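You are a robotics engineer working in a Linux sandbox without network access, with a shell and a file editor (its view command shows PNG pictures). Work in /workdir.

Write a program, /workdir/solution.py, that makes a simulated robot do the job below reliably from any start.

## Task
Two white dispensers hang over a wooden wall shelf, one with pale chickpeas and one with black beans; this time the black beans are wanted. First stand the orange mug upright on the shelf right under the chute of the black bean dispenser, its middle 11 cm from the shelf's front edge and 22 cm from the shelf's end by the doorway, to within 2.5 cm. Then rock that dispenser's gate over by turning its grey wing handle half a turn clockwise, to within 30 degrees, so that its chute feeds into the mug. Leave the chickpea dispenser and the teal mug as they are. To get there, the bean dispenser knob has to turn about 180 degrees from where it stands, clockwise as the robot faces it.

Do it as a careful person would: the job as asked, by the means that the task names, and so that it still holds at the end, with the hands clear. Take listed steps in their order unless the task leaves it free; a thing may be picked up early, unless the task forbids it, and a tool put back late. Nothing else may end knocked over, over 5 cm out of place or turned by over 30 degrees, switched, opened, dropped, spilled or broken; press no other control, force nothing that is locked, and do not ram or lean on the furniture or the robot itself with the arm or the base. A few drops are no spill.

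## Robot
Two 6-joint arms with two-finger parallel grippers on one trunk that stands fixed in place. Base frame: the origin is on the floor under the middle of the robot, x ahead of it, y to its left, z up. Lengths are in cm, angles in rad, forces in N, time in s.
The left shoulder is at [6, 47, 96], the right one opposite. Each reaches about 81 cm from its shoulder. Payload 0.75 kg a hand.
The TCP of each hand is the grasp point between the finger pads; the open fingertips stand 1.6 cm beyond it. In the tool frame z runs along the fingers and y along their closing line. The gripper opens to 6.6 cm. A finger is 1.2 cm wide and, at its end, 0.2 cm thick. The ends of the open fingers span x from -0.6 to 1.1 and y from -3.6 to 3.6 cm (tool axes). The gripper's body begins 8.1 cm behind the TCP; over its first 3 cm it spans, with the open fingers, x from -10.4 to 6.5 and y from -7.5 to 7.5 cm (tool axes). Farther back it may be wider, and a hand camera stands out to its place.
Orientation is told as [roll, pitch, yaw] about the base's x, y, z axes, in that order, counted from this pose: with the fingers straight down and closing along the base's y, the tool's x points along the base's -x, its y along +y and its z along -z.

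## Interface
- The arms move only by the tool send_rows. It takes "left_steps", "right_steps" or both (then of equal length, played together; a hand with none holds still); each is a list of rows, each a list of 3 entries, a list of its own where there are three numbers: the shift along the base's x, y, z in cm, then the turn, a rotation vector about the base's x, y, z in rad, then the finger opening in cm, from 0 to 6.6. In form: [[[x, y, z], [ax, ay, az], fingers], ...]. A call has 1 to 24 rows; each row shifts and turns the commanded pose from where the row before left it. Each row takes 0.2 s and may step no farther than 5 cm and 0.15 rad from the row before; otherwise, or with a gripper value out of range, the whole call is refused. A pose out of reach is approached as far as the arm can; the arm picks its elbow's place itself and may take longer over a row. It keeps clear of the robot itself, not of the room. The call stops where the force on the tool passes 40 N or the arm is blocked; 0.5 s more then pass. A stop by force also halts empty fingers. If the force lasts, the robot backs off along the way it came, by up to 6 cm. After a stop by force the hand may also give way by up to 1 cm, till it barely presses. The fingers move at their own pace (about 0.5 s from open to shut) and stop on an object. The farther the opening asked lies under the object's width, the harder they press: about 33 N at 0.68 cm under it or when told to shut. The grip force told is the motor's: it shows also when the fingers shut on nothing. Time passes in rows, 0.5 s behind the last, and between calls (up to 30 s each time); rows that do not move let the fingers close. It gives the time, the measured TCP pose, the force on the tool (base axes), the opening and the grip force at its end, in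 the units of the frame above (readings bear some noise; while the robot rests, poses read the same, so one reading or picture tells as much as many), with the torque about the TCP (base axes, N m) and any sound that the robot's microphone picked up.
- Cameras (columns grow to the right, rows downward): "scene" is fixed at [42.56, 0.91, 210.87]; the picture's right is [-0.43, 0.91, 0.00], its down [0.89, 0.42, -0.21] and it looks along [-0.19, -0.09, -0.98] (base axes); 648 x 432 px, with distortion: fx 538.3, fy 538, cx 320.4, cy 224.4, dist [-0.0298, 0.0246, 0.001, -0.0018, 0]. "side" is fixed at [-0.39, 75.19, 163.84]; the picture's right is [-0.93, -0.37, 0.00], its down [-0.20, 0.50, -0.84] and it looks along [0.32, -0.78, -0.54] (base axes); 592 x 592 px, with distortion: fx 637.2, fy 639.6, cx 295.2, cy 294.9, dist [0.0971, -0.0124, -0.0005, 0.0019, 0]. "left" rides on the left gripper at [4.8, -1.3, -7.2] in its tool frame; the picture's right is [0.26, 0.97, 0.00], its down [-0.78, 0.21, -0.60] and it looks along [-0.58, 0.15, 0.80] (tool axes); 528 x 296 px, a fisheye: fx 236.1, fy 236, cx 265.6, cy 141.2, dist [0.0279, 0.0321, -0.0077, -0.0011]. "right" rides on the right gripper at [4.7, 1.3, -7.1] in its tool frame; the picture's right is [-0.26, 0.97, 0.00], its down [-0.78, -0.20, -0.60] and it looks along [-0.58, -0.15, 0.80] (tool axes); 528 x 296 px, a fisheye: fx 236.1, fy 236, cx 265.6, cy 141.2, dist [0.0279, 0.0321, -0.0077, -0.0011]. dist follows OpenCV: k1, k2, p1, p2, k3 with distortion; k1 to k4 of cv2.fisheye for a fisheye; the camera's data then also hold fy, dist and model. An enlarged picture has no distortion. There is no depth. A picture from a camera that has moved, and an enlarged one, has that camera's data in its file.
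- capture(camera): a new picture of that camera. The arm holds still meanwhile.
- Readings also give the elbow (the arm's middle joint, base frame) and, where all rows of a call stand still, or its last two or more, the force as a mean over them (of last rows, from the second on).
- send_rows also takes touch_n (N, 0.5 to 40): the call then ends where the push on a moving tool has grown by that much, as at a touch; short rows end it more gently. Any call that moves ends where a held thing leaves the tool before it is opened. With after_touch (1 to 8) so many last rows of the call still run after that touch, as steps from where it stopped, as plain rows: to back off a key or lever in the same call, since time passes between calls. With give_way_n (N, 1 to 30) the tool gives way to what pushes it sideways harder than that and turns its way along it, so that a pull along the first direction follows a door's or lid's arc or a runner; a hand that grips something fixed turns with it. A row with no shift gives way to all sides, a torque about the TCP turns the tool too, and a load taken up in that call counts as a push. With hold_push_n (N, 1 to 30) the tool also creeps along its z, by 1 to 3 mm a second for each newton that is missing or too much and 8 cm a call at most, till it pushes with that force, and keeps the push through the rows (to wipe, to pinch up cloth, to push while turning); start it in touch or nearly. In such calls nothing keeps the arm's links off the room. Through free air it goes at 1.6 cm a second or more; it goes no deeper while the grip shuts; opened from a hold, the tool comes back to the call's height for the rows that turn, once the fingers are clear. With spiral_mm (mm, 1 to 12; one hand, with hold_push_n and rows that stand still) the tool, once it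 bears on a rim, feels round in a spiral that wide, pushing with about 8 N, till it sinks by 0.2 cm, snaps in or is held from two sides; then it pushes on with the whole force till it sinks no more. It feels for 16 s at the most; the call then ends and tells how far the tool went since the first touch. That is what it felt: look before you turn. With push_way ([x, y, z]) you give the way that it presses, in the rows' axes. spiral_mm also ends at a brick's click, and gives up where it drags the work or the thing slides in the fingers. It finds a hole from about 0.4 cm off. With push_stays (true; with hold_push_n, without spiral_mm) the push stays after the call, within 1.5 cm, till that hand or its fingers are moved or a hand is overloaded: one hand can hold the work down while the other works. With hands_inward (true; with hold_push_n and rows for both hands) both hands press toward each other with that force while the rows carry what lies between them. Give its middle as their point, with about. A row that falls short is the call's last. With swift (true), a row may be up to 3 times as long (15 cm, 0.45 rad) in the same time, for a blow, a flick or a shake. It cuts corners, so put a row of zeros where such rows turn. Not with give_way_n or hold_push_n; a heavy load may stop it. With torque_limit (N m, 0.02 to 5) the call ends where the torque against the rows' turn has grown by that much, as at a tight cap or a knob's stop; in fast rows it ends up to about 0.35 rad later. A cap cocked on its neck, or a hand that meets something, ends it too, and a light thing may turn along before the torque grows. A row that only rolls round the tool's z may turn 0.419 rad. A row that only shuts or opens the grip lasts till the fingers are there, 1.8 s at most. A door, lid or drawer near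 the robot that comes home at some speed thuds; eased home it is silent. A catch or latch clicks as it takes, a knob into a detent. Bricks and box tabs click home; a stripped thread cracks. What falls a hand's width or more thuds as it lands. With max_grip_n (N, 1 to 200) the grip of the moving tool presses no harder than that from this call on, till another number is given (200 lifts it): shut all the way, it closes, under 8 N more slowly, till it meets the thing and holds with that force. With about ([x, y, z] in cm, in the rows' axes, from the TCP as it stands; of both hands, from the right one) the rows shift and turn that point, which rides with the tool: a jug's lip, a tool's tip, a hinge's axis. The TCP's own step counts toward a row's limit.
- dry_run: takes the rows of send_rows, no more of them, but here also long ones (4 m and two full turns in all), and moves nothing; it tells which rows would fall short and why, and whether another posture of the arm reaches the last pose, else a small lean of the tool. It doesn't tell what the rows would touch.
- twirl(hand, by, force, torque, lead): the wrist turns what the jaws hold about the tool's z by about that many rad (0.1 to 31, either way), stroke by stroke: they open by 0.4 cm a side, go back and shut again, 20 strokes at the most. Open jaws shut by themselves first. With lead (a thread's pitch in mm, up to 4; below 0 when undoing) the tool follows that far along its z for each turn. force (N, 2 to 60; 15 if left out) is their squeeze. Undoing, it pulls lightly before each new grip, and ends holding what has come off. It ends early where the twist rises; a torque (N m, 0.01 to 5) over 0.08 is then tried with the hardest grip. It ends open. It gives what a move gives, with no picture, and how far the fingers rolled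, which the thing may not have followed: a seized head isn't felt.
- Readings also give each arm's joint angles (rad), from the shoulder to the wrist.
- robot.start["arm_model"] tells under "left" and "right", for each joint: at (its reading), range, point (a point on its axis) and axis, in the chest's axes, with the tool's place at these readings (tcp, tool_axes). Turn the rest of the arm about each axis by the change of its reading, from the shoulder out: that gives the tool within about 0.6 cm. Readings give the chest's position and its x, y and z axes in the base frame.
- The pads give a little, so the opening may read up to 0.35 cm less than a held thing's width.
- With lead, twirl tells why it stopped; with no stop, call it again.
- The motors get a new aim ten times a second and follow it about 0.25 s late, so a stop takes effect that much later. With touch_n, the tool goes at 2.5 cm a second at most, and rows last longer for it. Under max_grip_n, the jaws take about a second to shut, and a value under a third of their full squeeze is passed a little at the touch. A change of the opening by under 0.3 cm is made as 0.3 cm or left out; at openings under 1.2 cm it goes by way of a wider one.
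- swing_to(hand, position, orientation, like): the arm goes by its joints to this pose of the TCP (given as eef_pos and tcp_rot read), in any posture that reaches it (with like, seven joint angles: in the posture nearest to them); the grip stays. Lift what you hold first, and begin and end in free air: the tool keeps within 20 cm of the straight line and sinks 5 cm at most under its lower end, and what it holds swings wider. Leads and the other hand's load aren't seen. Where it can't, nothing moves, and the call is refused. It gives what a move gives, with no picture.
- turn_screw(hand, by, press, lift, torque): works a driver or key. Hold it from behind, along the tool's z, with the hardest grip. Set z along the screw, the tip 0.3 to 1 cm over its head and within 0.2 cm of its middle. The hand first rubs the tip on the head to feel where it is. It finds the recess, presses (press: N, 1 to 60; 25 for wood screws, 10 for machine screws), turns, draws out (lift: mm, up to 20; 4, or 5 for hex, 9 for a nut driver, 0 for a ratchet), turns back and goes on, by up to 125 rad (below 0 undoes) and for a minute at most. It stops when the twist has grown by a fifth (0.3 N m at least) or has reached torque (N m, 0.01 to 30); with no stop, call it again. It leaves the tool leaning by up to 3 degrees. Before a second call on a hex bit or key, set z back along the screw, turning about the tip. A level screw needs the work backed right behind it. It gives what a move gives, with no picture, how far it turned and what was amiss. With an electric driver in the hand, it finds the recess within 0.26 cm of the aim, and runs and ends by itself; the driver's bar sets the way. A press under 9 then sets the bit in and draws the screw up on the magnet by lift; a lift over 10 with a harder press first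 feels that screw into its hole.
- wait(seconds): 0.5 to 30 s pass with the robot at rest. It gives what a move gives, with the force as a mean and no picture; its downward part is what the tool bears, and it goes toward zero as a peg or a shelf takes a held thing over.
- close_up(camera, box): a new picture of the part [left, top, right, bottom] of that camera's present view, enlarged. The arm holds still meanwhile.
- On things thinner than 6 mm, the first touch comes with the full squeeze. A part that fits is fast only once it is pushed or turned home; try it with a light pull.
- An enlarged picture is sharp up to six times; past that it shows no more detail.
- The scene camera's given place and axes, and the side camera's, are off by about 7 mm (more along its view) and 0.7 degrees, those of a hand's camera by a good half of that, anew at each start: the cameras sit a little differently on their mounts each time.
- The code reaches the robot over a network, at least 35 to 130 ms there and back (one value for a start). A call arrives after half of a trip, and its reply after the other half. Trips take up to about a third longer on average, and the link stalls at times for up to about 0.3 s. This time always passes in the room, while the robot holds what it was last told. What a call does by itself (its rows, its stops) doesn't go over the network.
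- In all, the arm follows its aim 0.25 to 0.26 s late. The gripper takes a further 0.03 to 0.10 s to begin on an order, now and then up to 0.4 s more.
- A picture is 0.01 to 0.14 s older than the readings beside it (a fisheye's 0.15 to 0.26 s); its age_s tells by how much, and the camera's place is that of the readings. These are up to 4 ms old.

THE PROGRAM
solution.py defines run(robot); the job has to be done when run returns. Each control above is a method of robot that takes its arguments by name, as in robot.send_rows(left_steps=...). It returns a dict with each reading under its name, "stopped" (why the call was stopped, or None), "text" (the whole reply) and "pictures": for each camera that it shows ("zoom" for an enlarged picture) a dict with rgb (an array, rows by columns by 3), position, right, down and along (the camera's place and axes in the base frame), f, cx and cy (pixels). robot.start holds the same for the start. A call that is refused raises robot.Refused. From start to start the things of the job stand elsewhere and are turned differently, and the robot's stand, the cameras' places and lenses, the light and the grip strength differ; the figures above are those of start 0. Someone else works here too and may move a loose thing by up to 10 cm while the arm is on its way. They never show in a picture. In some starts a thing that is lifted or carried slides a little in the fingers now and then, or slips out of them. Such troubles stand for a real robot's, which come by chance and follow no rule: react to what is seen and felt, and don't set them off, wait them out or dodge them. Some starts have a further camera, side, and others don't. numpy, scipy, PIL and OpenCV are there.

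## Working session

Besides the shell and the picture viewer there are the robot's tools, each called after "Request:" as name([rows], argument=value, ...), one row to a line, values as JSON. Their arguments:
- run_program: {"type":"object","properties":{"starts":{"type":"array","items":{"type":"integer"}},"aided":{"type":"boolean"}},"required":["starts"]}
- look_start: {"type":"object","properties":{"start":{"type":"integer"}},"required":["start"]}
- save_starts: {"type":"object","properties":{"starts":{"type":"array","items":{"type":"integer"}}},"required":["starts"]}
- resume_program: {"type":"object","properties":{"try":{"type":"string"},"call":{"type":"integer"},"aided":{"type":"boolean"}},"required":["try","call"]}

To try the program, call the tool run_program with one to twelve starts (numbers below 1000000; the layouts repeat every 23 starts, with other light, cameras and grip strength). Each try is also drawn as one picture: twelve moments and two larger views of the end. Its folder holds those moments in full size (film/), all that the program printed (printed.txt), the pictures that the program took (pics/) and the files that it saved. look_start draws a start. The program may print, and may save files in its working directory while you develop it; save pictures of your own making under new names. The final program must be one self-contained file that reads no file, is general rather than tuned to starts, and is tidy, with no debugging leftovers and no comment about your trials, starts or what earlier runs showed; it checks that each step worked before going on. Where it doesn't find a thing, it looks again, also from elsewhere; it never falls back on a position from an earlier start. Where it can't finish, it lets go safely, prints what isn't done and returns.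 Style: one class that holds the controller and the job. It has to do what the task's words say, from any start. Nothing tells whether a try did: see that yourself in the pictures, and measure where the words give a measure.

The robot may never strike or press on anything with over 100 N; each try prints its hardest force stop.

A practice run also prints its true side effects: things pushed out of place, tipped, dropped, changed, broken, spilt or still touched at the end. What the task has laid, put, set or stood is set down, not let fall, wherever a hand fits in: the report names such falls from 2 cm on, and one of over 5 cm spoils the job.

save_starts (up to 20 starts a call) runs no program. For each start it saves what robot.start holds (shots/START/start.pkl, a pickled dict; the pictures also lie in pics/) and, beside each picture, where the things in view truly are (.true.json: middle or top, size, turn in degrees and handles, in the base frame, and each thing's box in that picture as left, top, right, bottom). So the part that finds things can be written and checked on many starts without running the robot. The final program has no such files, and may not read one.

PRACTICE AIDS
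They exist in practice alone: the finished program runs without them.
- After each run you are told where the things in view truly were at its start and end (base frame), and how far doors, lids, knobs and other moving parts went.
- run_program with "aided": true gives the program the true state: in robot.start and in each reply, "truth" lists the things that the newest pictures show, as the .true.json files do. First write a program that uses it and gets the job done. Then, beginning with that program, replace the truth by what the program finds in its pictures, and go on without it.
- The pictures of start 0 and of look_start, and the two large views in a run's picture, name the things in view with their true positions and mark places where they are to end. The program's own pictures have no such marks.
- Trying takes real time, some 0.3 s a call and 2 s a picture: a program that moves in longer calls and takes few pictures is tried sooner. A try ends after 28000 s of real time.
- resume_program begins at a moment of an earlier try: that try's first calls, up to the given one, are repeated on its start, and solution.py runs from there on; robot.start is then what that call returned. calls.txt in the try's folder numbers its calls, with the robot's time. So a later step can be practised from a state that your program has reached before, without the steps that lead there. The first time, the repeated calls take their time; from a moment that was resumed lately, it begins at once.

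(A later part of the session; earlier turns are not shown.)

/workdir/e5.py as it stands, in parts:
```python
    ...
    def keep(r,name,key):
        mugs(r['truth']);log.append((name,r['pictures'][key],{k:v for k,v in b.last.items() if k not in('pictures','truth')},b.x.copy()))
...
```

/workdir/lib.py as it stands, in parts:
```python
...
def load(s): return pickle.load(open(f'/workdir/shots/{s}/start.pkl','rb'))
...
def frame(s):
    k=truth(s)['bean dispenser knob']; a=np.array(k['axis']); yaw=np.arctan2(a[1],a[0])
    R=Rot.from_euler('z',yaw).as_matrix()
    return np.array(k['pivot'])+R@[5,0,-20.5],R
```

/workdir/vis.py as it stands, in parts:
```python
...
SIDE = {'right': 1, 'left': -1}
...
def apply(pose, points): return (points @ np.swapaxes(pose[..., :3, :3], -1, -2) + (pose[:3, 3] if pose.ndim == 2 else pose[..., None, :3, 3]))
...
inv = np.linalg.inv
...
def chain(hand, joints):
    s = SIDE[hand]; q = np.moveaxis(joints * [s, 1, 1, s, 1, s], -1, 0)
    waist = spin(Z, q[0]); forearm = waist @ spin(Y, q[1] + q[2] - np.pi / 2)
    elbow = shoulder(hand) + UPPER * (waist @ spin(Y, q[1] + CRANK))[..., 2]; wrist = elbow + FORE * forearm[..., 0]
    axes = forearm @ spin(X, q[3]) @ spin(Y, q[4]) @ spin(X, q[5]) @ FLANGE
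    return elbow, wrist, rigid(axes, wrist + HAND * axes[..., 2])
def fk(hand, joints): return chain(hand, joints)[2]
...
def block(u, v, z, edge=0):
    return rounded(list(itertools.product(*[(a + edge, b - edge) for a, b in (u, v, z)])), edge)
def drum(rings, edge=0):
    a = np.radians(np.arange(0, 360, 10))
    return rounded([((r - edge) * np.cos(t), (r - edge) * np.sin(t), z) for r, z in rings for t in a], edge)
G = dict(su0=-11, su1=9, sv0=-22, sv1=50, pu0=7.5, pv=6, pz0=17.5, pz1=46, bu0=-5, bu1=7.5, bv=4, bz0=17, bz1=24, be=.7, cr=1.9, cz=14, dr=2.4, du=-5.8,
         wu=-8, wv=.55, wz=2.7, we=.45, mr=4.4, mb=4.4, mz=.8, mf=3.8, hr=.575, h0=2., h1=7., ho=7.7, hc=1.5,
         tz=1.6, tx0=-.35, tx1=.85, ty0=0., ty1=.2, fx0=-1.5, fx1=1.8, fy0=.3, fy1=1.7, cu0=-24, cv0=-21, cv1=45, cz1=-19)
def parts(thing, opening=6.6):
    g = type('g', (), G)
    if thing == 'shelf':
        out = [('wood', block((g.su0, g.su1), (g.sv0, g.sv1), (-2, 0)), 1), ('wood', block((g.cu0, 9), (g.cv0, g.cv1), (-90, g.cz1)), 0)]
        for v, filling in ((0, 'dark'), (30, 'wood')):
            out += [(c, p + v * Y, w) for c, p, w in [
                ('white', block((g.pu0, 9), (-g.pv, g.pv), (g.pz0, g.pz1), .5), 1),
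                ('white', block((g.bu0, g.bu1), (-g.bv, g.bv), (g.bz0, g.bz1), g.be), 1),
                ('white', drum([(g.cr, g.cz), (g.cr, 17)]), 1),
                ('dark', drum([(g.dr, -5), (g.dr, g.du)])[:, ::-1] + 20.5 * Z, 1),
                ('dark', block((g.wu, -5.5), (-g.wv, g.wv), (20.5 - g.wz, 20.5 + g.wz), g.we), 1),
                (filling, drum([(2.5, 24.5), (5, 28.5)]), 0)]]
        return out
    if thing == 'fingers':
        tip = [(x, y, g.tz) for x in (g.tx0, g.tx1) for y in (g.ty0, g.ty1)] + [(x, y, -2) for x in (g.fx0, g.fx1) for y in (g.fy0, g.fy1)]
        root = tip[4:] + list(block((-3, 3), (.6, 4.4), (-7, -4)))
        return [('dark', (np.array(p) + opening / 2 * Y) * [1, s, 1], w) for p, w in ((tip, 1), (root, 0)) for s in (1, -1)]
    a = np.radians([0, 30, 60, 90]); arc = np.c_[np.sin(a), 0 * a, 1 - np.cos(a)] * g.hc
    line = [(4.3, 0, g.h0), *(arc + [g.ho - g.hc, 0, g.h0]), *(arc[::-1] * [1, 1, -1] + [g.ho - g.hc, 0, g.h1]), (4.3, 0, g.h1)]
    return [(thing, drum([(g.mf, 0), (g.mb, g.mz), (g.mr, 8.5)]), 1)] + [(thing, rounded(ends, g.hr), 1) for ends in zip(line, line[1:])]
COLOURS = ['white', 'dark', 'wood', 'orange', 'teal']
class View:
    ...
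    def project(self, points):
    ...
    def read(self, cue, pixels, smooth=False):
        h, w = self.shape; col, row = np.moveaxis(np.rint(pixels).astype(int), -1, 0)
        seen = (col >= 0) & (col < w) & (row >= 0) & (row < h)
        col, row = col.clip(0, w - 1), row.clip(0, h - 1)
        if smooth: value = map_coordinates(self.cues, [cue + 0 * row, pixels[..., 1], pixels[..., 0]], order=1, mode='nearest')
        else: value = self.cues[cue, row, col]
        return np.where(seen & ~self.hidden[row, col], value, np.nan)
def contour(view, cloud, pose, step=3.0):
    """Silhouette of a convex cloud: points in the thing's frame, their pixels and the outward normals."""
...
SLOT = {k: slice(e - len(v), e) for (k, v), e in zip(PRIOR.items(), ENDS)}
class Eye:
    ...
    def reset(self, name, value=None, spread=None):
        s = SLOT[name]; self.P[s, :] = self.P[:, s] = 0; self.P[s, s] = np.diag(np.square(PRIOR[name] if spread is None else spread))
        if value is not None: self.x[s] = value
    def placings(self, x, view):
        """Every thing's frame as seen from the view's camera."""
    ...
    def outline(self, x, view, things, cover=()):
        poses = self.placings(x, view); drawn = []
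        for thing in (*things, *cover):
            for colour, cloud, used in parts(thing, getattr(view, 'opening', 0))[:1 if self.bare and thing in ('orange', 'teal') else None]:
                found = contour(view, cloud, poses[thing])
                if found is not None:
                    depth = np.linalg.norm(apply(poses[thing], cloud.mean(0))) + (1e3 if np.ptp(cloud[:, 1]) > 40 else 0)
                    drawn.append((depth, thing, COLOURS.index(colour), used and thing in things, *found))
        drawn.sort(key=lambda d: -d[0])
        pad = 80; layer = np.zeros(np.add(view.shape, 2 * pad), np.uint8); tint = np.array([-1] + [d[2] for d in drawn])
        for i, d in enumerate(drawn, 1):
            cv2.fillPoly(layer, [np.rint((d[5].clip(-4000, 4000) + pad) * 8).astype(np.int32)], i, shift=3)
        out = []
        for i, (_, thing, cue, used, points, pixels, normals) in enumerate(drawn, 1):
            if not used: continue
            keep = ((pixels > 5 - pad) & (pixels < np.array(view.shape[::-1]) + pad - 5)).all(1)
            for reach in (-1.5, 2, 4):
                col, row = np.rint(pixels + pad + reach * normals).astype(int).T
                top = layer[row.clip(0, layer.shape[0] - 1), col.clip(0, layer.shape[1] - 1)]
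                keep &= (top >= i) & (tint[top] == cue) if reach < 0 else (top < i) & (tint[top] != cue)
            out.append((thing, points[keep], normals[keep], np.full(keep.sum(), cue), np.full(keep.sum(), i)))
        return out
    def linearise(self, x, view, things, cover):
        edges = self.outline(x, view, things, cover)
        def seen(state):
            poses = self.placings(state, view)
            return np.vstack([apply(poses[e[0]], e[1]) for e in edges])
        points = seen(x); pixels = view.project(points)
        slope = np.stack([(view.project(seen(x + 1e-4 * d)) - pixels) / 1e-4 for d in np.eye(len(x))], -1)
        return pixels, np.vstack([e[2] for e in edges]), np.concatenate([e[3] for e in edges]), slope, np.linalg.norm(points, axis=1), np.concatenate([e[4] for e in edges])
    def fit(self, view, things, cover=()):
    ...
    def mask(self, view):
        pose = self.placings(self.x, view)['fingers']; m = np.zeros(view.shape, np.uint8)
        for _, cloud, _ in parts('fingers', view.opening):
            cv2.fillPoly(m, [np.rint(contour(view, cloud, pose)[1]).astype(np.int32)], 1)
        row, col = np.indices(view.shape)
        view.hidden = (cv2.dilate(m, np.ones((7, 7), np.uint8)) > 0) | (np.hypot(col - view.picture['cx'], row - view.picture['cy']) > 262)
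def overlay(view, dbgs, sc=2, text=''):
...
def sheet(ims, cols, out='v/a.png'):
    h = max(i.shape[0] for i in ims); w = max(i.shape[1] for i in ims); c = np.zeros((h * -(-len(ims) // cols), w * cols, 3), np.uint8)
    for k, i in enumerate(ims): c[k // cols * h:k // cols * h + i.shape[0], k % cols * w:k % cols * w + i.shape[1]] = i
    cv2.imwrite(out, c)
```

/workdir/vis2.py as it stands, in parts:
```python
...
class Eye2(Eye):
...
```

```bash
cd /workdir; python - <<'EOF'
s=open('vis.py').read()
s=s.replace("for colour, cloud, used in parts(thing, getattr(view, 'opening', 0))[:1 if self.bare and thing in ('orange', 'teal') else None]:","for k, (colour, cloud, used) in enumerate(parts(thing, getattr(view, 'opening', 0))[:1 if self.bare and thing in ('orange', 'teal') else None]):")
s=s.replace("used and thing in things, *found))","used and thing in things, *found, k))").replace("used, points, pixels, normals) in enumerate(drawn, 1)","used, points, pixels, normals, k) in enumerate(drawn, 1)")
s=s.replace("np.full(keep.sum(), i)))","np.full(keep.sum(), k + 100 * THINGS.index(thing))))").replace("COLOURS = [","THINGS = ['shelf', 'orange', 'teal', 'fingers']\nCOLOURS = [")
s=s.replace("def parts(thing, opening=6.6):","def parts(thing, opening=6.6):\n    key = thing, opening if thing == 'fingers' else 0, tuple(G.values())\n    if key not in CACHE:\n        if len(CACHE) > 400: CACHE.clear()\n        CACHE[key] = _parts(thing, opening)\n    return CACHE[key]\nCACHE = {}\ndef _parts(thing, opening):")
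s=s.replace("""        slope = np.stack([(view.project(seen(x + 1e-4 * d)) - pixels) / 1e-4 for d in np.eye(len(x))], -1)
""","""        slope = np.zeros((*pixels.shape, len(x)))
        for name in SLOT:
            if name in ('shelf', *things) or name.startswith(view.name):
                for i in range(len(x))[SLOT[name]]:
                    slope[..., i] = (view.project(seen(x + 1e-4 * np.eye(len(x))[i])) - pixels) / 1e-4
""")
open('vis.py','w').write(s)
EOF
cat > ba2.py <<'EOF'
from vis2 import *
import vis,pickle,lib,sys,json,os
from scipy.spatial import cKDTree
from multiprocessing import Pool
np.set_printoptions(precision=2,suppress=True,linewidth=200)
if os.path.exists('G.json'): G.update(json.load(open('G.json')))
FING=[k for k in G if k[0] in 'tf'];MUG=[k for k in G if k[0] in 'mh'];SH=[k for k in G if k not in FING+MUG+['cu0','cv0','cv1','cz1']]
def geo(e,x,v,d,keys):
    pix,nor,part=d[0],d[1],d[9];poses=e.placings(x,v);J=np.zeros((len(pix),len(keys)));op=getattr(v,'opening',0)
    for j,k in enumerate(keys):
        for sg in (1,-1):
            for pid in np.unique(part):
                th=THINGS[pid//100];c0=parts(th,op)[pid%100][1];old=G[k];G[k]=old+.05*sg;c1=parts(th,op)[pid%100][1];G[k]=old
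                if c0.shape==c1.shape and np.allclose(c0,c1): continue
                f=contour(v,c1,poses[th],.5);m=part==pid
                J[m,j]+=sg*((f[1][cKDTree(f[1]).query(pix[m])[1]]-pix[m])*nor[m]).sum(1)/.1
    return J
def schur(P0,d,J):
    A=d[6]@np.linalg.cholesky(P0);w=d[5];r=d[4]+A@d[8]*0
    K=inv(np.eye(A.shape[1])+A.T*w@A);B=J.T*w@A
    return J.T*w@J-B@K@B.T,J.T*w@r-B@K@(A.T*w@r-d[8])
def seed(x):
    e=Eye2();e.x=x.copy();e.reset('shelf',None,[.01,.01,.01,1e-4])
    for m in ('orange','teal'): e.reset(m,None,[.05,.05,.006])
    return e
def one(a):
    (name,p,r,x),mode=a;e=seed(x);v=View(name,p,r);out=None
    if name in SIDE:
        P0=e.P;q,n,e.x,e.P=e.fit(v,['fingers'])
        if mode=='f': return (*schur(P0,e.dbg,geo(e,e.x,v,e.dbg,FING)),q,e.x[SLOT[name]]) if q>.5 else None
        e.mask(v)
    elif mode=='f': return
    P0=e.P;q,n,x,P=e.fit(v,['shelf','orange','teal'])
    if q>.5 and n>100: return (*schur(P0,e.dbg,geo(e,x,v,e.dbg,SH+MUG)),q,0)
def data(): return [l for s in (1,8,9,19) for l in pickle.load(open(f'runs/012_start{s}/log.pkl','rb'))]
if __name__=='__main__':
    mode=sys.argv[1];L=data();keys=FING if mode=='f' else SH+MUG
    if mode=='f':
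        L=[l for i,l in enumerate(L) if l[0] in SIDE and (i%5==0 or l[2][l[0]+'_grip_width']<4)]
        for s in range(40):
            d=lib.load(s);L+=[(h,d['pictures'][h],{k:v for k,v in d.items() if k!='pictures'},L[0][3]) for h in SIDE]
    for it in range(int(sys.argv[2])):
        with Pool(2) as pool: R=[r for r in pool.map(one,[(l,mode) for l in L]) if r]
        H=sum(r[0] for r in R)+np.eye(len(keys))/.15**2;dg=np.linalg.solve(H,sum(r[1] for r in R))
        for k,v in zip(keys,dg): G[k]=round(G[k]+float(v),3)
        print(len(R),len(L),'q',np.mean([r[2] for r in R]).round(3),'step',np.abs(dg).max().round(2),np.mean([r[3] for r in R],0),np.std([r[3] for r in R],0),flush=True)
    print({k:f'{G[k]:.2f}~{s:.2f}' for k,s in zip(keys,np.sqrt(np.diag(inv(H))))});json.dump(G,open('G.json','w'))
EOF
export OMP_NUM_THREADS=1 OPENBLAS_NUM_THREADS=1; time python ba2.py f 6; time python ba2.py s 3
```

```text
120 120 q 0.938 step 0.18 [ 0.   -0.18  0.34 -0.    0.   -0.  ] [0.28 0.23 0.39 0.   0.   0.  ]
120 120 q 0.947 step 0.08 [-0.02 -0.09  0.13 -0.    0.   -0.  ] [0.27 0.25 0.43 0.   0.   0.  ]
120 120 q 0.945 step 0.04 [-0.02 -0.06  0.05 -0.    0.   -0.  ] [0.28 0.25 0.44 0.   0.   0.  ]
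120 120 q 0.948 step 0.04 [-0.02 -0.05  0.06  0.    0.   -0.  ] [0.27 0.25 0.46 0.   0.   0.  ]
120 120 q 0.948 step 0.04 [-0.02 -0.05  0.04  0.    0.   -0.  ] [0.27 0.25 0.46 0.   0.   0.  ]
120 120 q 0.946 step 0.02 [-0.02 -0.04  0.03  0.    0.   -0.  ] [0.27 0.25 0.45 0.   0.   0.  ]
{'tz': '1.69~0.04', 'tx0': '-0.09~0.03', 'tx1': '0.81~0.03', 'ty0': '0.02~0.01', 'ty1': '0.28~0.04', 'fx0': '-1.43~0.04', 'fx1': '1.62~0.03', 'fy0': '0.39~0.01', 'fy1': '1.82~0.05'}
140 140 q 0.747 step 0.37 0.0 0.0
140 140 q 0.868 step 0.2 0.0 0.0
140 140 q 0.892 step 0.12 0.0 0.0
{'su0': '-11.48~0.02', 'su1': '8.47~0.01', 'sv0': '-21.94~0.03', 'sv1': '49.99~0.02', 'pu0': '7.46~0.01', 'pv': '5.94~0.01', 'pz0': '17.91~0.01', 'pz1': '45.82~0.03', 'bu0': '-4.87~0.01', 'bu1': '7.71~0.04', 'bv': '4.04~0.01', 'bz0': '16.94~0.01', 'bz1': '24.11~0.01', 'be': '1.32~0.03', 'cr': '2.03~0.01', 'cz': '14.45~0.01', 'dr': '2.40~0.00', 'du': '-5.53~0.02', 'wu': '-7.61~0.02', 'wv': '0.62~0.06', 'wz': '2.77~0.02', 'we': '0.61~0.04', 'mr': '4.53~0.00', 'mb': '4.35~0.01', 'mz': '0.42~0.02', 'mf': '4.05~0.01', 'hr': '0.66~0.00', 'h0': '2.16~0.01', 'h1': '7.04~0.01', 'ho': '7.48~0.01', 'hc': '1.61~0.02'}
real	1m4.492s
user	1m50.031s
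sys	0m2.498s

real	2m3.493s
user	3m50.667s
sys	0m3.184s
```

```bash
cd /workdir; sed -i "s/('white', drum(\[(g.cr, g.cz), (g.cr, 17)\]), 1)/('white', drum([(g.cr, g.cz), (g.cs, 17)]) + g.cu * X, 1)/; s/cr=1.9, cz=14,/cr=1.9, cs=2., cu=0., cz=14,/" vis.py; export OMP_NUM_THREADS=1 OPENBLAS_NUM_THREADS=1; python ba2.py s 3; cat > t4.py <<'EOF'
from ba2 import *
L=data();ims=[]
for i in map(int,sys.argv[1:]):
    name,p,r,x=L[i];e=seed(x);v=View(name,p,r);d=[]
    if name in SIDE:
        q,n,e.x,e.P=e.fit(v,['fingers']);e.mask(v);d=[e.dbg]
    q,n,e.x,e.P=e.fit(v,['shelf','orange','teal']);d.append(e.dbg)
    im=overlay(v,d,1.8 if name in SIDE else 1,f'{i} {q:.2f} {n}');ims.append(im[:533,:950])
sheet(ims,2)
EOF
python t4.py 0 2 4 6 13 22 30 52
```

```text
140 140 q 0.899 step 0.3 0.0 0.0
140 140 q 0.893 step 0.15 0.0 0.0
140 140 q 0.9 step 0.17 0.0 0.0
{'su0': '-11.52~0.02', 'su1': '8.44~0.01', 'sv0': '-21.94~0.03', 'sv1': '49.99~0.02', 'pu0': '7.44~0.01', 'pv': '5.93~0.01', 'pz0': '17.93~0.01', 'pz1': '45.80~0.03', 'bu0': '-4.89~0.01', 'bu1': '7.68~0.04', 'bv': '4.04~0.01', 'bz0': '16.94~0.01', 'bz1': '24.12~0.01', 'be': '1.32~0.03', 'cr': '2.00~0.01', 'cs': '2.13~0.03', 'cu': '-0.33~0.02', 'cz': '14.52~0.01', 'dr': '2.39~0.01', 'du': '-5.54~0.02', 'wu': '-7.57~0.02', 'wv': '0.64~0.07', 'wz': '2.75~0.02', 'we': '0.69~0.04', 'mr': '4.54~0.00', 'mb': '4.35~0.01', 'mz': '0.37~0.02', 'mf': '4.07~0.02', 'hr': '0.67~0.00', 'h0': '2.13~0.01', 'h1': '7.05~0.01', 'ho': '7.48~0.01', 'hc': '1.69~0.02'}
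```

View /workdir/v/a.png

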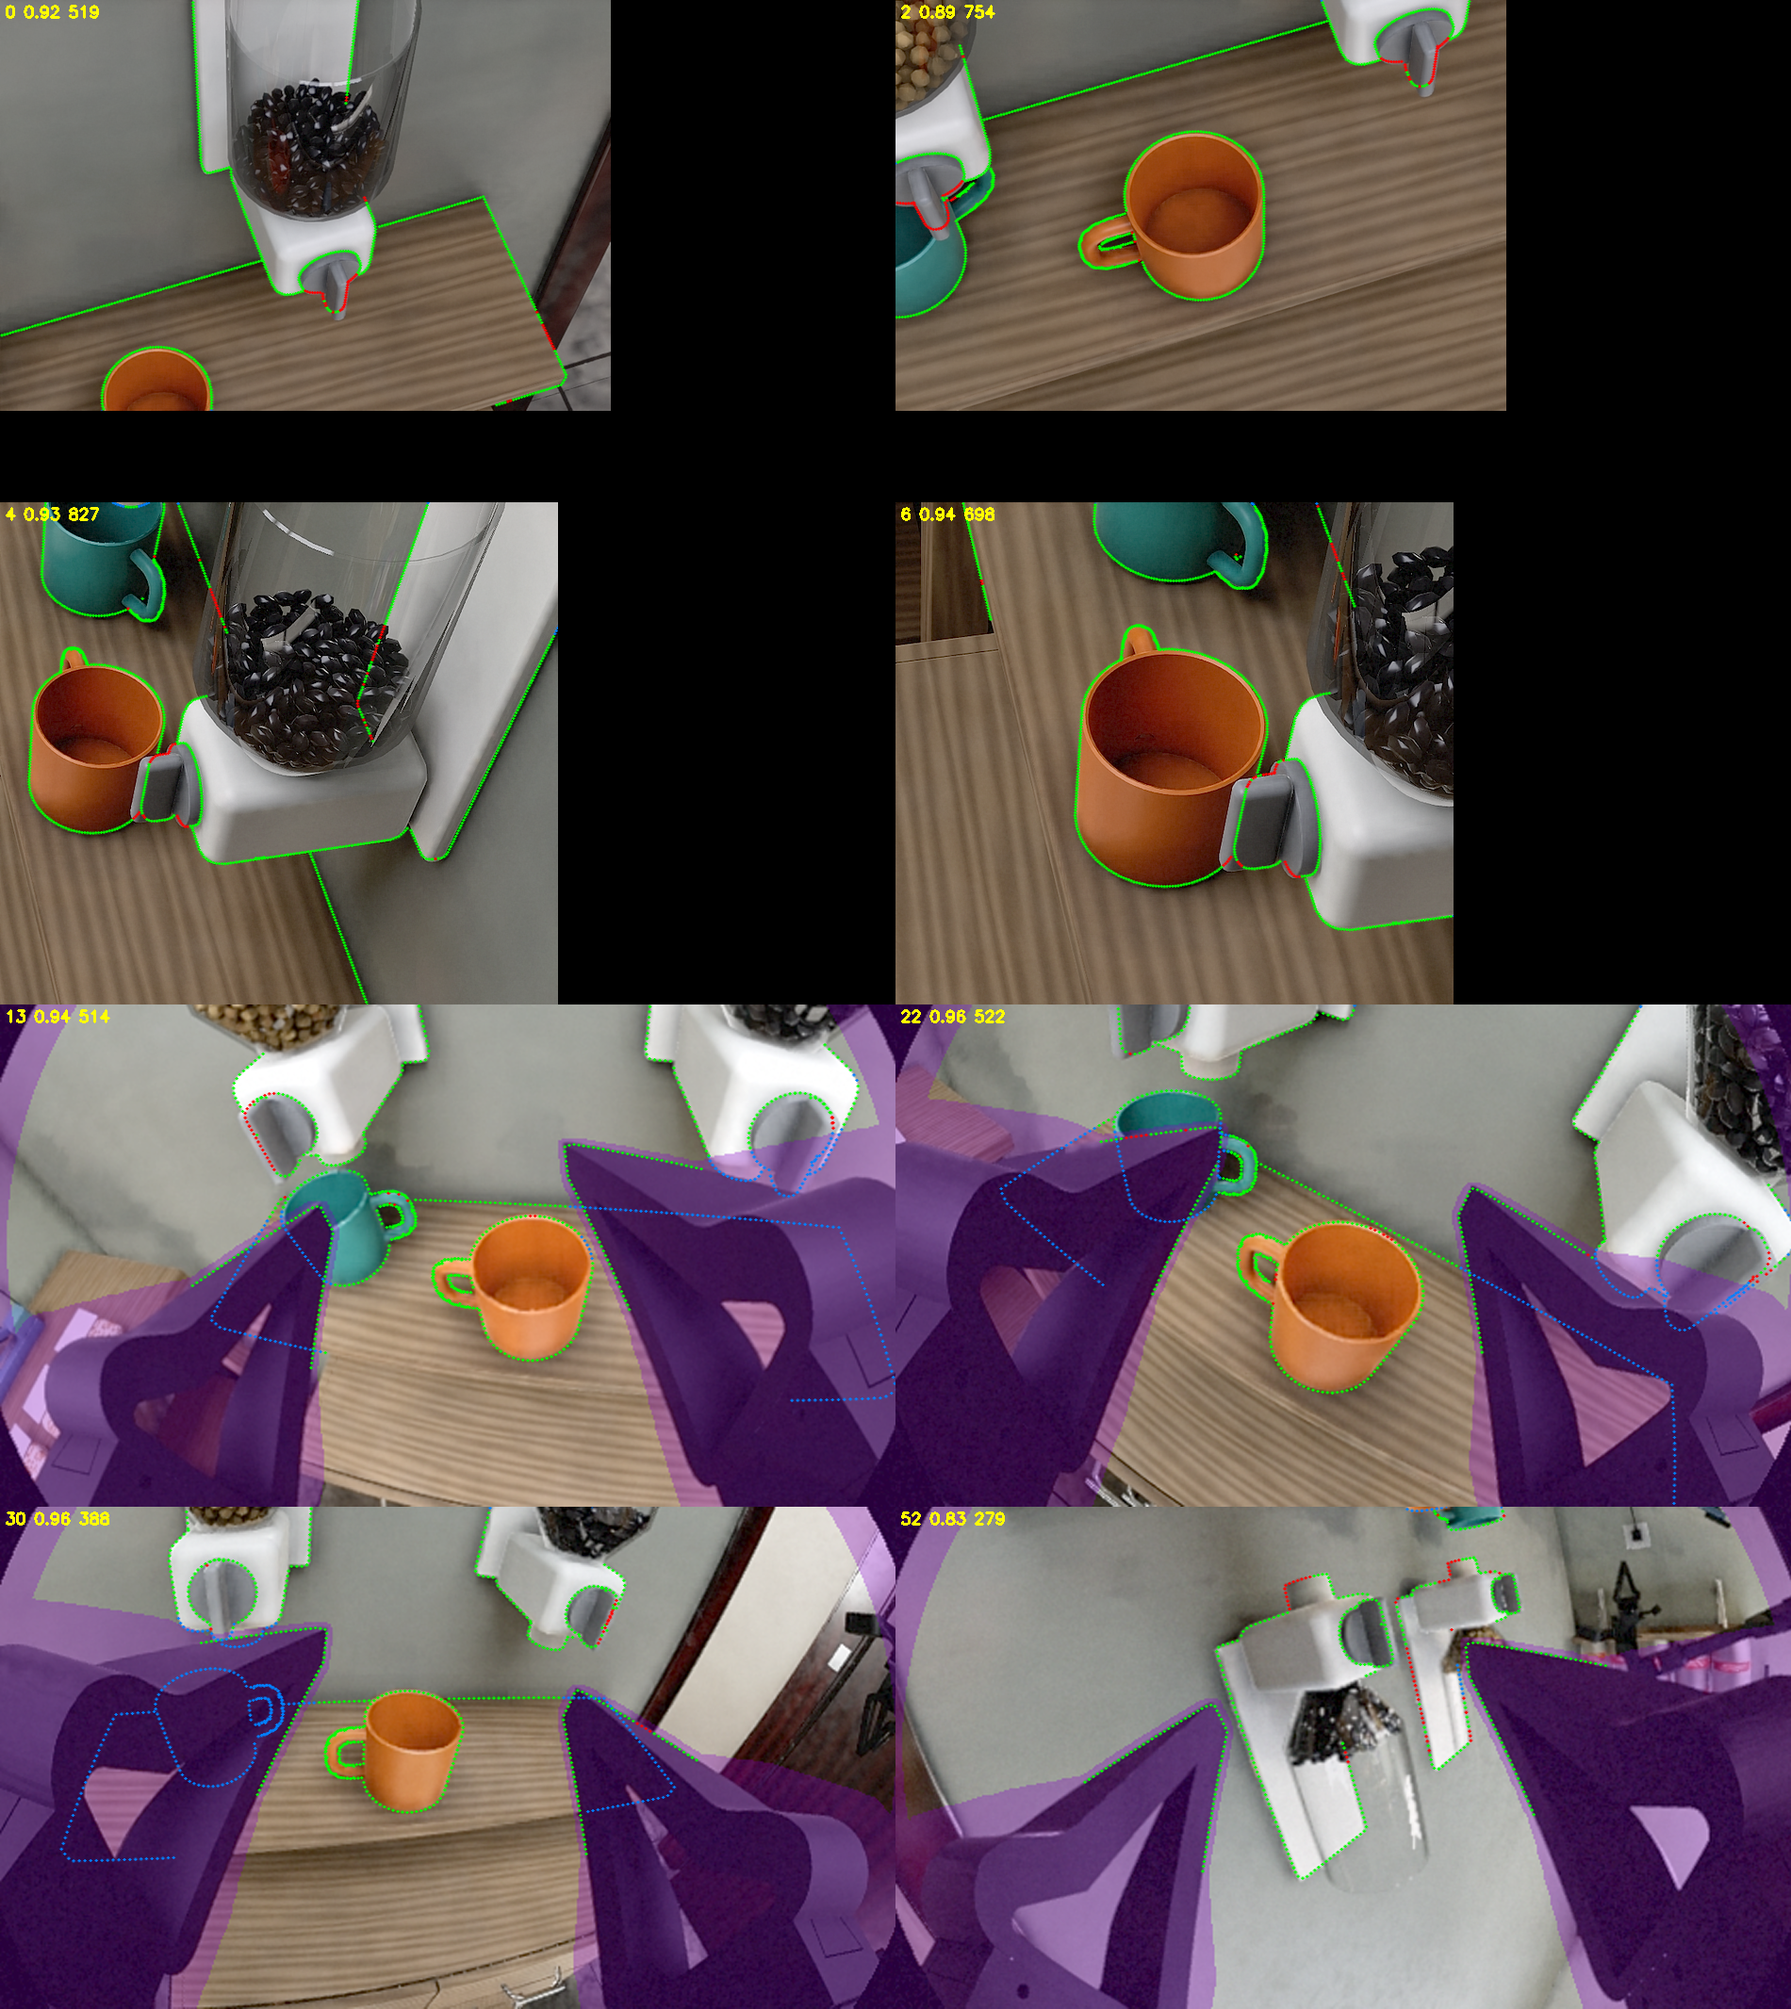

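```bash
cd /workdir; rm -f G.json; python - <<'EOF'
s=open('vis.py').read()
a=s.index('G = dict(');b=s.index('def parts(')
s=s[:a]+'''G = dict(su0=-11.1, su1=8.85, sv0=-22, sv1=50, pu0=7.85, pv=5.95, pz0=17.95, pz1=45.8, bu0=-4.5, bu1=8.1, bv=4.04, bz0=16.95, bz1=24.1, be=1.3, cr=2.0, cs=2.1, cu=0., cz=14.5, dr=2.4, du=-5.15,
         wu=-7.9, wv=.55, wz=2.75, we=.35, mr=4.52, mb=4.35, mz=.4, mf=4.05, hr=.66, h0=2.13, h1=7.05, ho=7.5, hc=1.7,
         tz=1.68, tx0=-.09, tx1=.81, ty0=0.02, ty1=.28, fx0=-1.43, fx1=1.62, fy0=.39, fy1=1.82, cu0=-24, cv0=-21, cv1=45, cz1=-19)
'''+s[b:]
s=s.replace("drum([(g.dr, -5), (g.dr, g.du)])","drum([(g.dr, -4.5), (g.dr, g.du)])").replace("block((g.wu, -5.5), (-g.wv, g.wv), (20.5 - g.wz, 20.5 + g.wz), g.we), 1)","block((g.wu, -5), (-g.wv, g.wv), (20.5 - g.wz, 20.5 + g.wz), g.we), 0)")
s=s.replace("(filling, drum([(2.5, 24.5), (5, 28.5)]), 0)","(filling, drum([(2.5, 24.3), (5.6, 28), (5.6, 30)]), 0)")
s=s.replace("block((-3, 3), (.6, 4.4), (-7, -4))","block((-2.2, 2.6), (.6, 4.2), (-7, -4.3))")
s=s.replace("""            out.append((thing, points[keep]""","""                if reach > 0 and (thing, COLOURS[cue]) == ('shelf', 'dark'): keep &= tint[top] == 0
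            out.append((thing, points[keep]""")
open('vis.py','w').write(s)
s=open('lib.py').read().replace("R@[5,0,-20.5]","R@[4.6,0,-20.5]");open('lib.py','w').write(s)
s=open('ba2.py').read().replace("e=Eye2();e.x=x.copy();","e=Eye2();e.x[:10]=x[:10];e.x[0]-=.4;e.x[4]+=.4;e.x[7]+=.4;")
open('ba2.py','w').write(s)
EOF
cat > t5.py <<'EOF'
from ba2 import *
def arm(a):
    s,h=a;L=[l for l in pickle.load(open(f'runs/012_start{s}/log.pkl','rb')) if l[0]==h];e=seed(L[0][3]);V=[View(h,p,r) for _,p,r,_ in L];out=[]
    for v in V[:6]:
        q,n,x,P=e.fit(v,['fingers'])
        if q>.7: e.x,e.P=x,P
    e.reset(h,None,[1e-3]*3+[1e-5]*3)
    for v in V:
        e.mask(v);q,n,x,P=e.fit(v,['shelf','orange','teal']);k=SLOT[h+'_sway']
        if q>.7 and n>100: out.append((v.joints,x[k],P[k,k]))
    return s,h,out,len(V)
with Pool(2) as p: R=p.map(arm,[(s,h) for s in (1,8,9,19) for h in SIDE])
pickle.dump(R,open('sway.pkl','wb'))
for s,h,out,n in R: print(s,h,len(out),n,np.mean([o[1] for o in out],0)*[1,1,1,57,57,57],np.std([o[1] for o in out],0)*[1,1,1,57,57,57],np.median([np.sqrt(np.diag(o[2])) for o in out],0)*[1,1,1,57,57,57])
EOF
export OMP_NUM_THREADS=1 OPENBLAS_NUM_THREADS=1; python t5.py; cat > t6.py <<'EOF'
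from vis2 import *
import pickle
np.set_printoptions(precision=2,suppress=True,linewidth=200)
R=pickle.load(open('sway.pkl','rb'));K=np.array([1,1,1,57,57,57])
def six(T): return np.r_[T[:3,3],Rotation.from_matrix(T[:3,:3]).as_rotvec()]
def jac(h,q): return np.array([six(inv(fk(h,q))@fk(h,q+1e-5*d))/1e-5 for d in np.eye(6)]).T
def grav(h,q):
    def U(q):
        e,w,T=chain(h,q);return .9*e[2]+.7*w[2]+.7*apply(T,np.array([-1,0,-12.]))[2]
    return np.array([(U(q+1e-5*d)-U(q))/1e-5 for d in np.eye(6)])*.098
for name in ('offsets','offsets+sag','offsets+sag+tool'):
  print(name);res=[]
  for s,h,out,n in R:
    A=[];b=[];raw=[]
    for q,x,P in out:
        J=jac(h,q);M=J
        if 'sag' in name: M=np.c_[M,(J*grav(h,q))[:,1:5]]
        if 'tool' in name: M=np.c_[M,np.eye(6)]
        W=inv(np.linalg.cholesky(P+np.diag(np.square([.1]*3+[.003]*3))));A.append(W@M);b.append(W@x);raw.append((M,x))
    pr=np.r_[[.04]*6,[.02]*4,[.3]*3,[.03]*3][:M.shape[1]]
    A=np.vstack(A+[np.diag(1/pr)]);b=np.r_[np.concatenate(b),0*pr];p=np.linalg.lstsq(A,b,rcond=None)[0]
    r=np.array([x-M@p for M,x in raw]);res.append(r);print(s,h,np.round(p[:10]*1000),p[10:]*K if len(p)>10 else '',r.std(0)*K)
  print(np.sqrt((np.vstack(res)**2).mean(0))*K)
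EOF
python t6.py
```

```text
1 right 14 14 [ 0.17  0.02  0.37  0.25  0.18 -2.8 ] [0.71 0.53 0.16 1.88 1.18 0.93] [0.07 0.11 0.06 0.25 0.16 0.12]
1 left 14 14 [ 0.43  0.44 -0.08 -0.34  1.58  1.6 ] [0.92 1.09 0.4  2.5  1.99 1.03] [0.1  0.12 0.09 0.27 0.19 0.13]
8 right 14 14 [-0.16 -0.01 -0.72  0.68 -0.16  0.23] [0.2  0.85 0.19 1.76 0.92 0.62] [0.1  0.12 0.1  0.21 0.18 0.12]
8 left 14 14 [ 0.46  0.86 -1.09 -1.47  0.75  4.3 ] [0.7  0.95 0.34 1.73 1.85 0.61] [0.1  0.15 0.08 0.28 0.2  0.16]
9 right 14 14 [-0.18 -0.32 -0.64  0.58 -0.21 -2.61] [0.35 1.01 0.22 1.87 1.15 0.33] [0.09 0.11 0.08 0.19 0.17 0.12]
9 left 10 10 [-0.14 -0.15 -0.72  0.61 -0.31  0.63] [0.19 0.84 0.15 2.23 1.1  0.56] [0.08 0.13 0.08 0.24 0.16 0.12]
19 right 14 14 [-0.01  0.49  1.47  0.71 -0.83 -0.62] [0.78 1.73 0.35 5.07 2.31 0.51] [0.07 0.12 0.07 0.29 0.18 0.14]
19 left 14 14 [ 0.26  0.25 -1.29 -0.01  0.23  0.62] [0.57 0.94 0.22 1.84 0.95 0.26] [0.12 0.14 0.09 0.25 0.2  0.13]
offsets
1 right [ -2.  11. -18. -19.  31. -47.]  [0.38 0.32 0.14 0.95 0.65 0.78]
1 left [ 14.  23. -26. -61.  34.  -8.]  [0.33 0.17 0.16 0.41 0.44 0.29]
8 right [ 14. -11.  -0.   4. -28.  -1.]  [0.21 0.26 0.15 0.67 0.63 0.48]
8 left [ 26.  -8.  -1. -31. -30. -68.]  [0.1  0.31 0.11 0.52 0.37 0.38]
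9 right [ 18.  -5.  11. -22. -29. -25.]  [0.22 0.3  0.12 0.68 0.58 0.17]
9 left [ 11. -19.  12.  14. -42. -17.]  [0.16 0.33 0.22 0.61 0.5  0.47]
19 right [-27.  16. -25.  22.  91. -37.]  [0.5  0.39 0.16 1.32 0.87 0.32]
19 left [ 22. -21.  12.  -9. -32. -10.]  [0.31 0.42 0.24 1.   0.17 0.17]
[0.32 0.35 0.28 0.93 0.6  0.43]
offsets+sag
1 right [ -3.  31. -77. -16.  31. -54.   2. -12.  -7.   7.]  [0.32 0.35 0.15 0.92 0.61 0.76]
1 left [ 13.  34. -52. -39.  34. -14.   1.  -5.  40.  -7.]  [0.23 0.22 0.14 0.42 0.36 0.27]
8 right [ 15. -16.  -4.   3. -23.   0.  -1.  -1.   1. -25.]  [0.22 0.25 0.15 0.57 0.61 0.5 ]
8 left [ 26.  -6. -14. -24. -30. -69.   0.  -3.  14.   8.]  [0.09 0.3  0.11 0.5  0.37 0.39]
9 right [ 18. -16.  -3. -11. -29. -27.  -2.  -4.  26.  -2.]  [0.17 0.29 0.12 0.65 0.52 0.34]
9 left [ 10. -19. -52.  25. -42. -21.  -0. -14.  19.  -1.]  [0.14 0.31 0.19 0.63 0.47 0.45]
19 right [ -29.   53. -115.   47.   92.  -53.    4.  -17.   30.    9.]  [0.3  0.46 0.29 1.27 0.64 0.38]
19 left [ 22. -28.   8.  -9. -33. -11.  -1.  -1.  -1. -26.]  [0.24 0.44 0.24 1.02 0.23 0.24]
[0.24 0.37 0.25 0.9  0.51 0.45]
offsets+sag+tool
1 right [  4.   9. -35. -28.  31. -30.   1.  -6. -25.  13.] [-0.15  0.14  0.51 -0.06 -0.37 -0.97] [0.3  0.37 0.13 0.72 0.65 0.74]
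1 left [ 15.  24. -48. -36.  34. -10.   1.  -5.  45. -14.] [-0.19  0.06  0.22 -0.1   0.04  0.32] [0.18 0.21 0.14 0.41 0.36 0.26]
8 right [ 11.  -3. -17.   5. -24.  -1.  -0.  -2.   5. -22.] [-0.16  0.18 -0.42  0.14  0.15 -0.03] [0.2  0.27 0.13 0.5  0.61 0.48]
8 left [ 20.   9.  12. -17. -34. -46.   1.   7.  32.  -7.] [-0.05 -0.01 -0.46  0.38 -0.23  1.48] [0.14 0.18 0.14 0.36 0.36 0.38]
9 right [ 16. -12.  -3. -12. -29. -18.  -2.  -3.  25.  -3.] [-0.08 -0.02 -0.14  0.08  0.04 -0.56] [0.16 0.3  0.12 0.6  0.52 0.33]
9 left [  4.   1. -56.  24. -41. -15.   1. -12.  19.  -8.] [-0.08 -0.05 -0.52  0.26  0.13  0.47] [0.12 0.18 0.12 0.35 0.47 0.5 ]
19 right [-20.  21. -66.  29.  91. -27.   3. -12.  -4.   7.] [-0.08  0.27  0.86  0.42 -0.19 -0.86] [0.3  0.51 0.23 0.94 0.72 0.35]
19 left [  9.  10. -22.  -7. -34.  -7.   0.  -2.  16.  -1.] [-0.01  0.01 -1.08  0.26 -0.28  0.22] [0.14 0.24 0.12 0.48 0.21 0.13]
[0.21 0.31 0.15 0.58 0.52 0.43]
```

```bash
cd /workdir; cat >> t6.py <<'EOF'
print('global')
def run(feats,tool=0):
    rows=[];rhs=[];nf=None;raw=[]
    for k,(s,h,out,n) in enumerate(R):
        for q,x,P in out:
            J=jac(h,q);g=grav(h,q);F=np.hstack([(J*f(g))[:,c] for f,c in feats]+[np.zeros((6,0))]);nf=F.shape[1]
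            M=np.zeros((6,12*len(R)));M[:,12*k:12*k+6]=J;M[:,12*k+6:12*k+12]=np.eye(6);M=np.c_[F,M]
            W=inv(np.linalg.cholesky(P+np.diag(np.square([.15]*3+[.006]*3))));rows.append(W@M);rhs.append(W@x);raw.append((M,x))
    pr=np.r_[[.05]*nf,np.tile([.04]*6+[.3*tool+1e-6]*3+[.01*tool+1e-6]*3,len(R))]
    p=np.linalg.lstsq(np.vstack(rows+[np.diag(1/pr)]),np.r_[np.concatenate(rhs),0*pr],rcond=None)[0]
    r=np.array([x-M@p for M,x in raw]);print(np.round(p[:nf]*1000,1),np.sqrt((r**2).mean(0))*K,np.round(np.sqrt((p[nf:].reshape(-1,12)**2).mean(0))*([1000]*6+list(K)),1))
for t in (0,1):
    run([],t);run([(lambda g:g,slice(1,5))],t);run([(lambda g:np.tanh(g/.1),slice(3,5))],t);run([(lambda g:g,slice(1,5)),(lambda g:np.tanh(g/.1),slice(3,5))],t)
EOF
python t6.py | tail -8
```

```text
[] [0.3  0.3  0.26 0.98 0.6  0.42] [19.4 14.1 16.2 27.8 43.9 35.3  0.   0.   0.   0.   0.   0. ]
[ 0.6 -4.5 13.6 -1.9] [0.29 0.3  0.26 0.97 0.57 0.45] [19.3 14.9 31.4 25.6 43.8 37.5  0.   0.   0.   0.   0.   0. ]
[ 4.8 -0.1] [0.3  0.3  0.26 0.98 0.6  0.44] [19.4 14.1 16.2 26.1 43.9 35.4  0.   0.   0.   0.   0.   0. ]
[ 0.6 -4.6 13.4 -5.5  0.1  1. ] [0.29 0.3  0.26 0.97 0.57 0.45] [19.3 14.9 31.7 25.6 43.8 37.5  0.   0.   0.   0.   0.   0. ]
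[] [0.23 0.29 0.13 0.61 0.58 0.42] [14.4  6.6 10.8 28.3 44.1 32.9  0.1  0.1  0.6  0.3  0.2  0.1]
[ 0.7 -3.5 12.6 -3.6] [0.21 0.29 0.14 0.61 0.55 0.45] [13.8 10.1 27.8 25.8 44.  35.1  0.1  0.1  0.6  0.2  0.2  0.1]
[ 5.9 -0.4] [0.23 0.29 0.13 0.6  0.58 0.44] [14.3  6.5 10.8 26.1 44.  33.   0.1  0.1  0.6  0.3  0.2  0.1]
[ 0.7 -3.8  6.5 -8.8  3.6  1.5] [0.21 0.29 0.14 0.61 0.55 0.45] [13.7 10.1 28.3 25.6 44.1 34.8  0.1  0.1  0.6  0.2  0.2  0.1]
```

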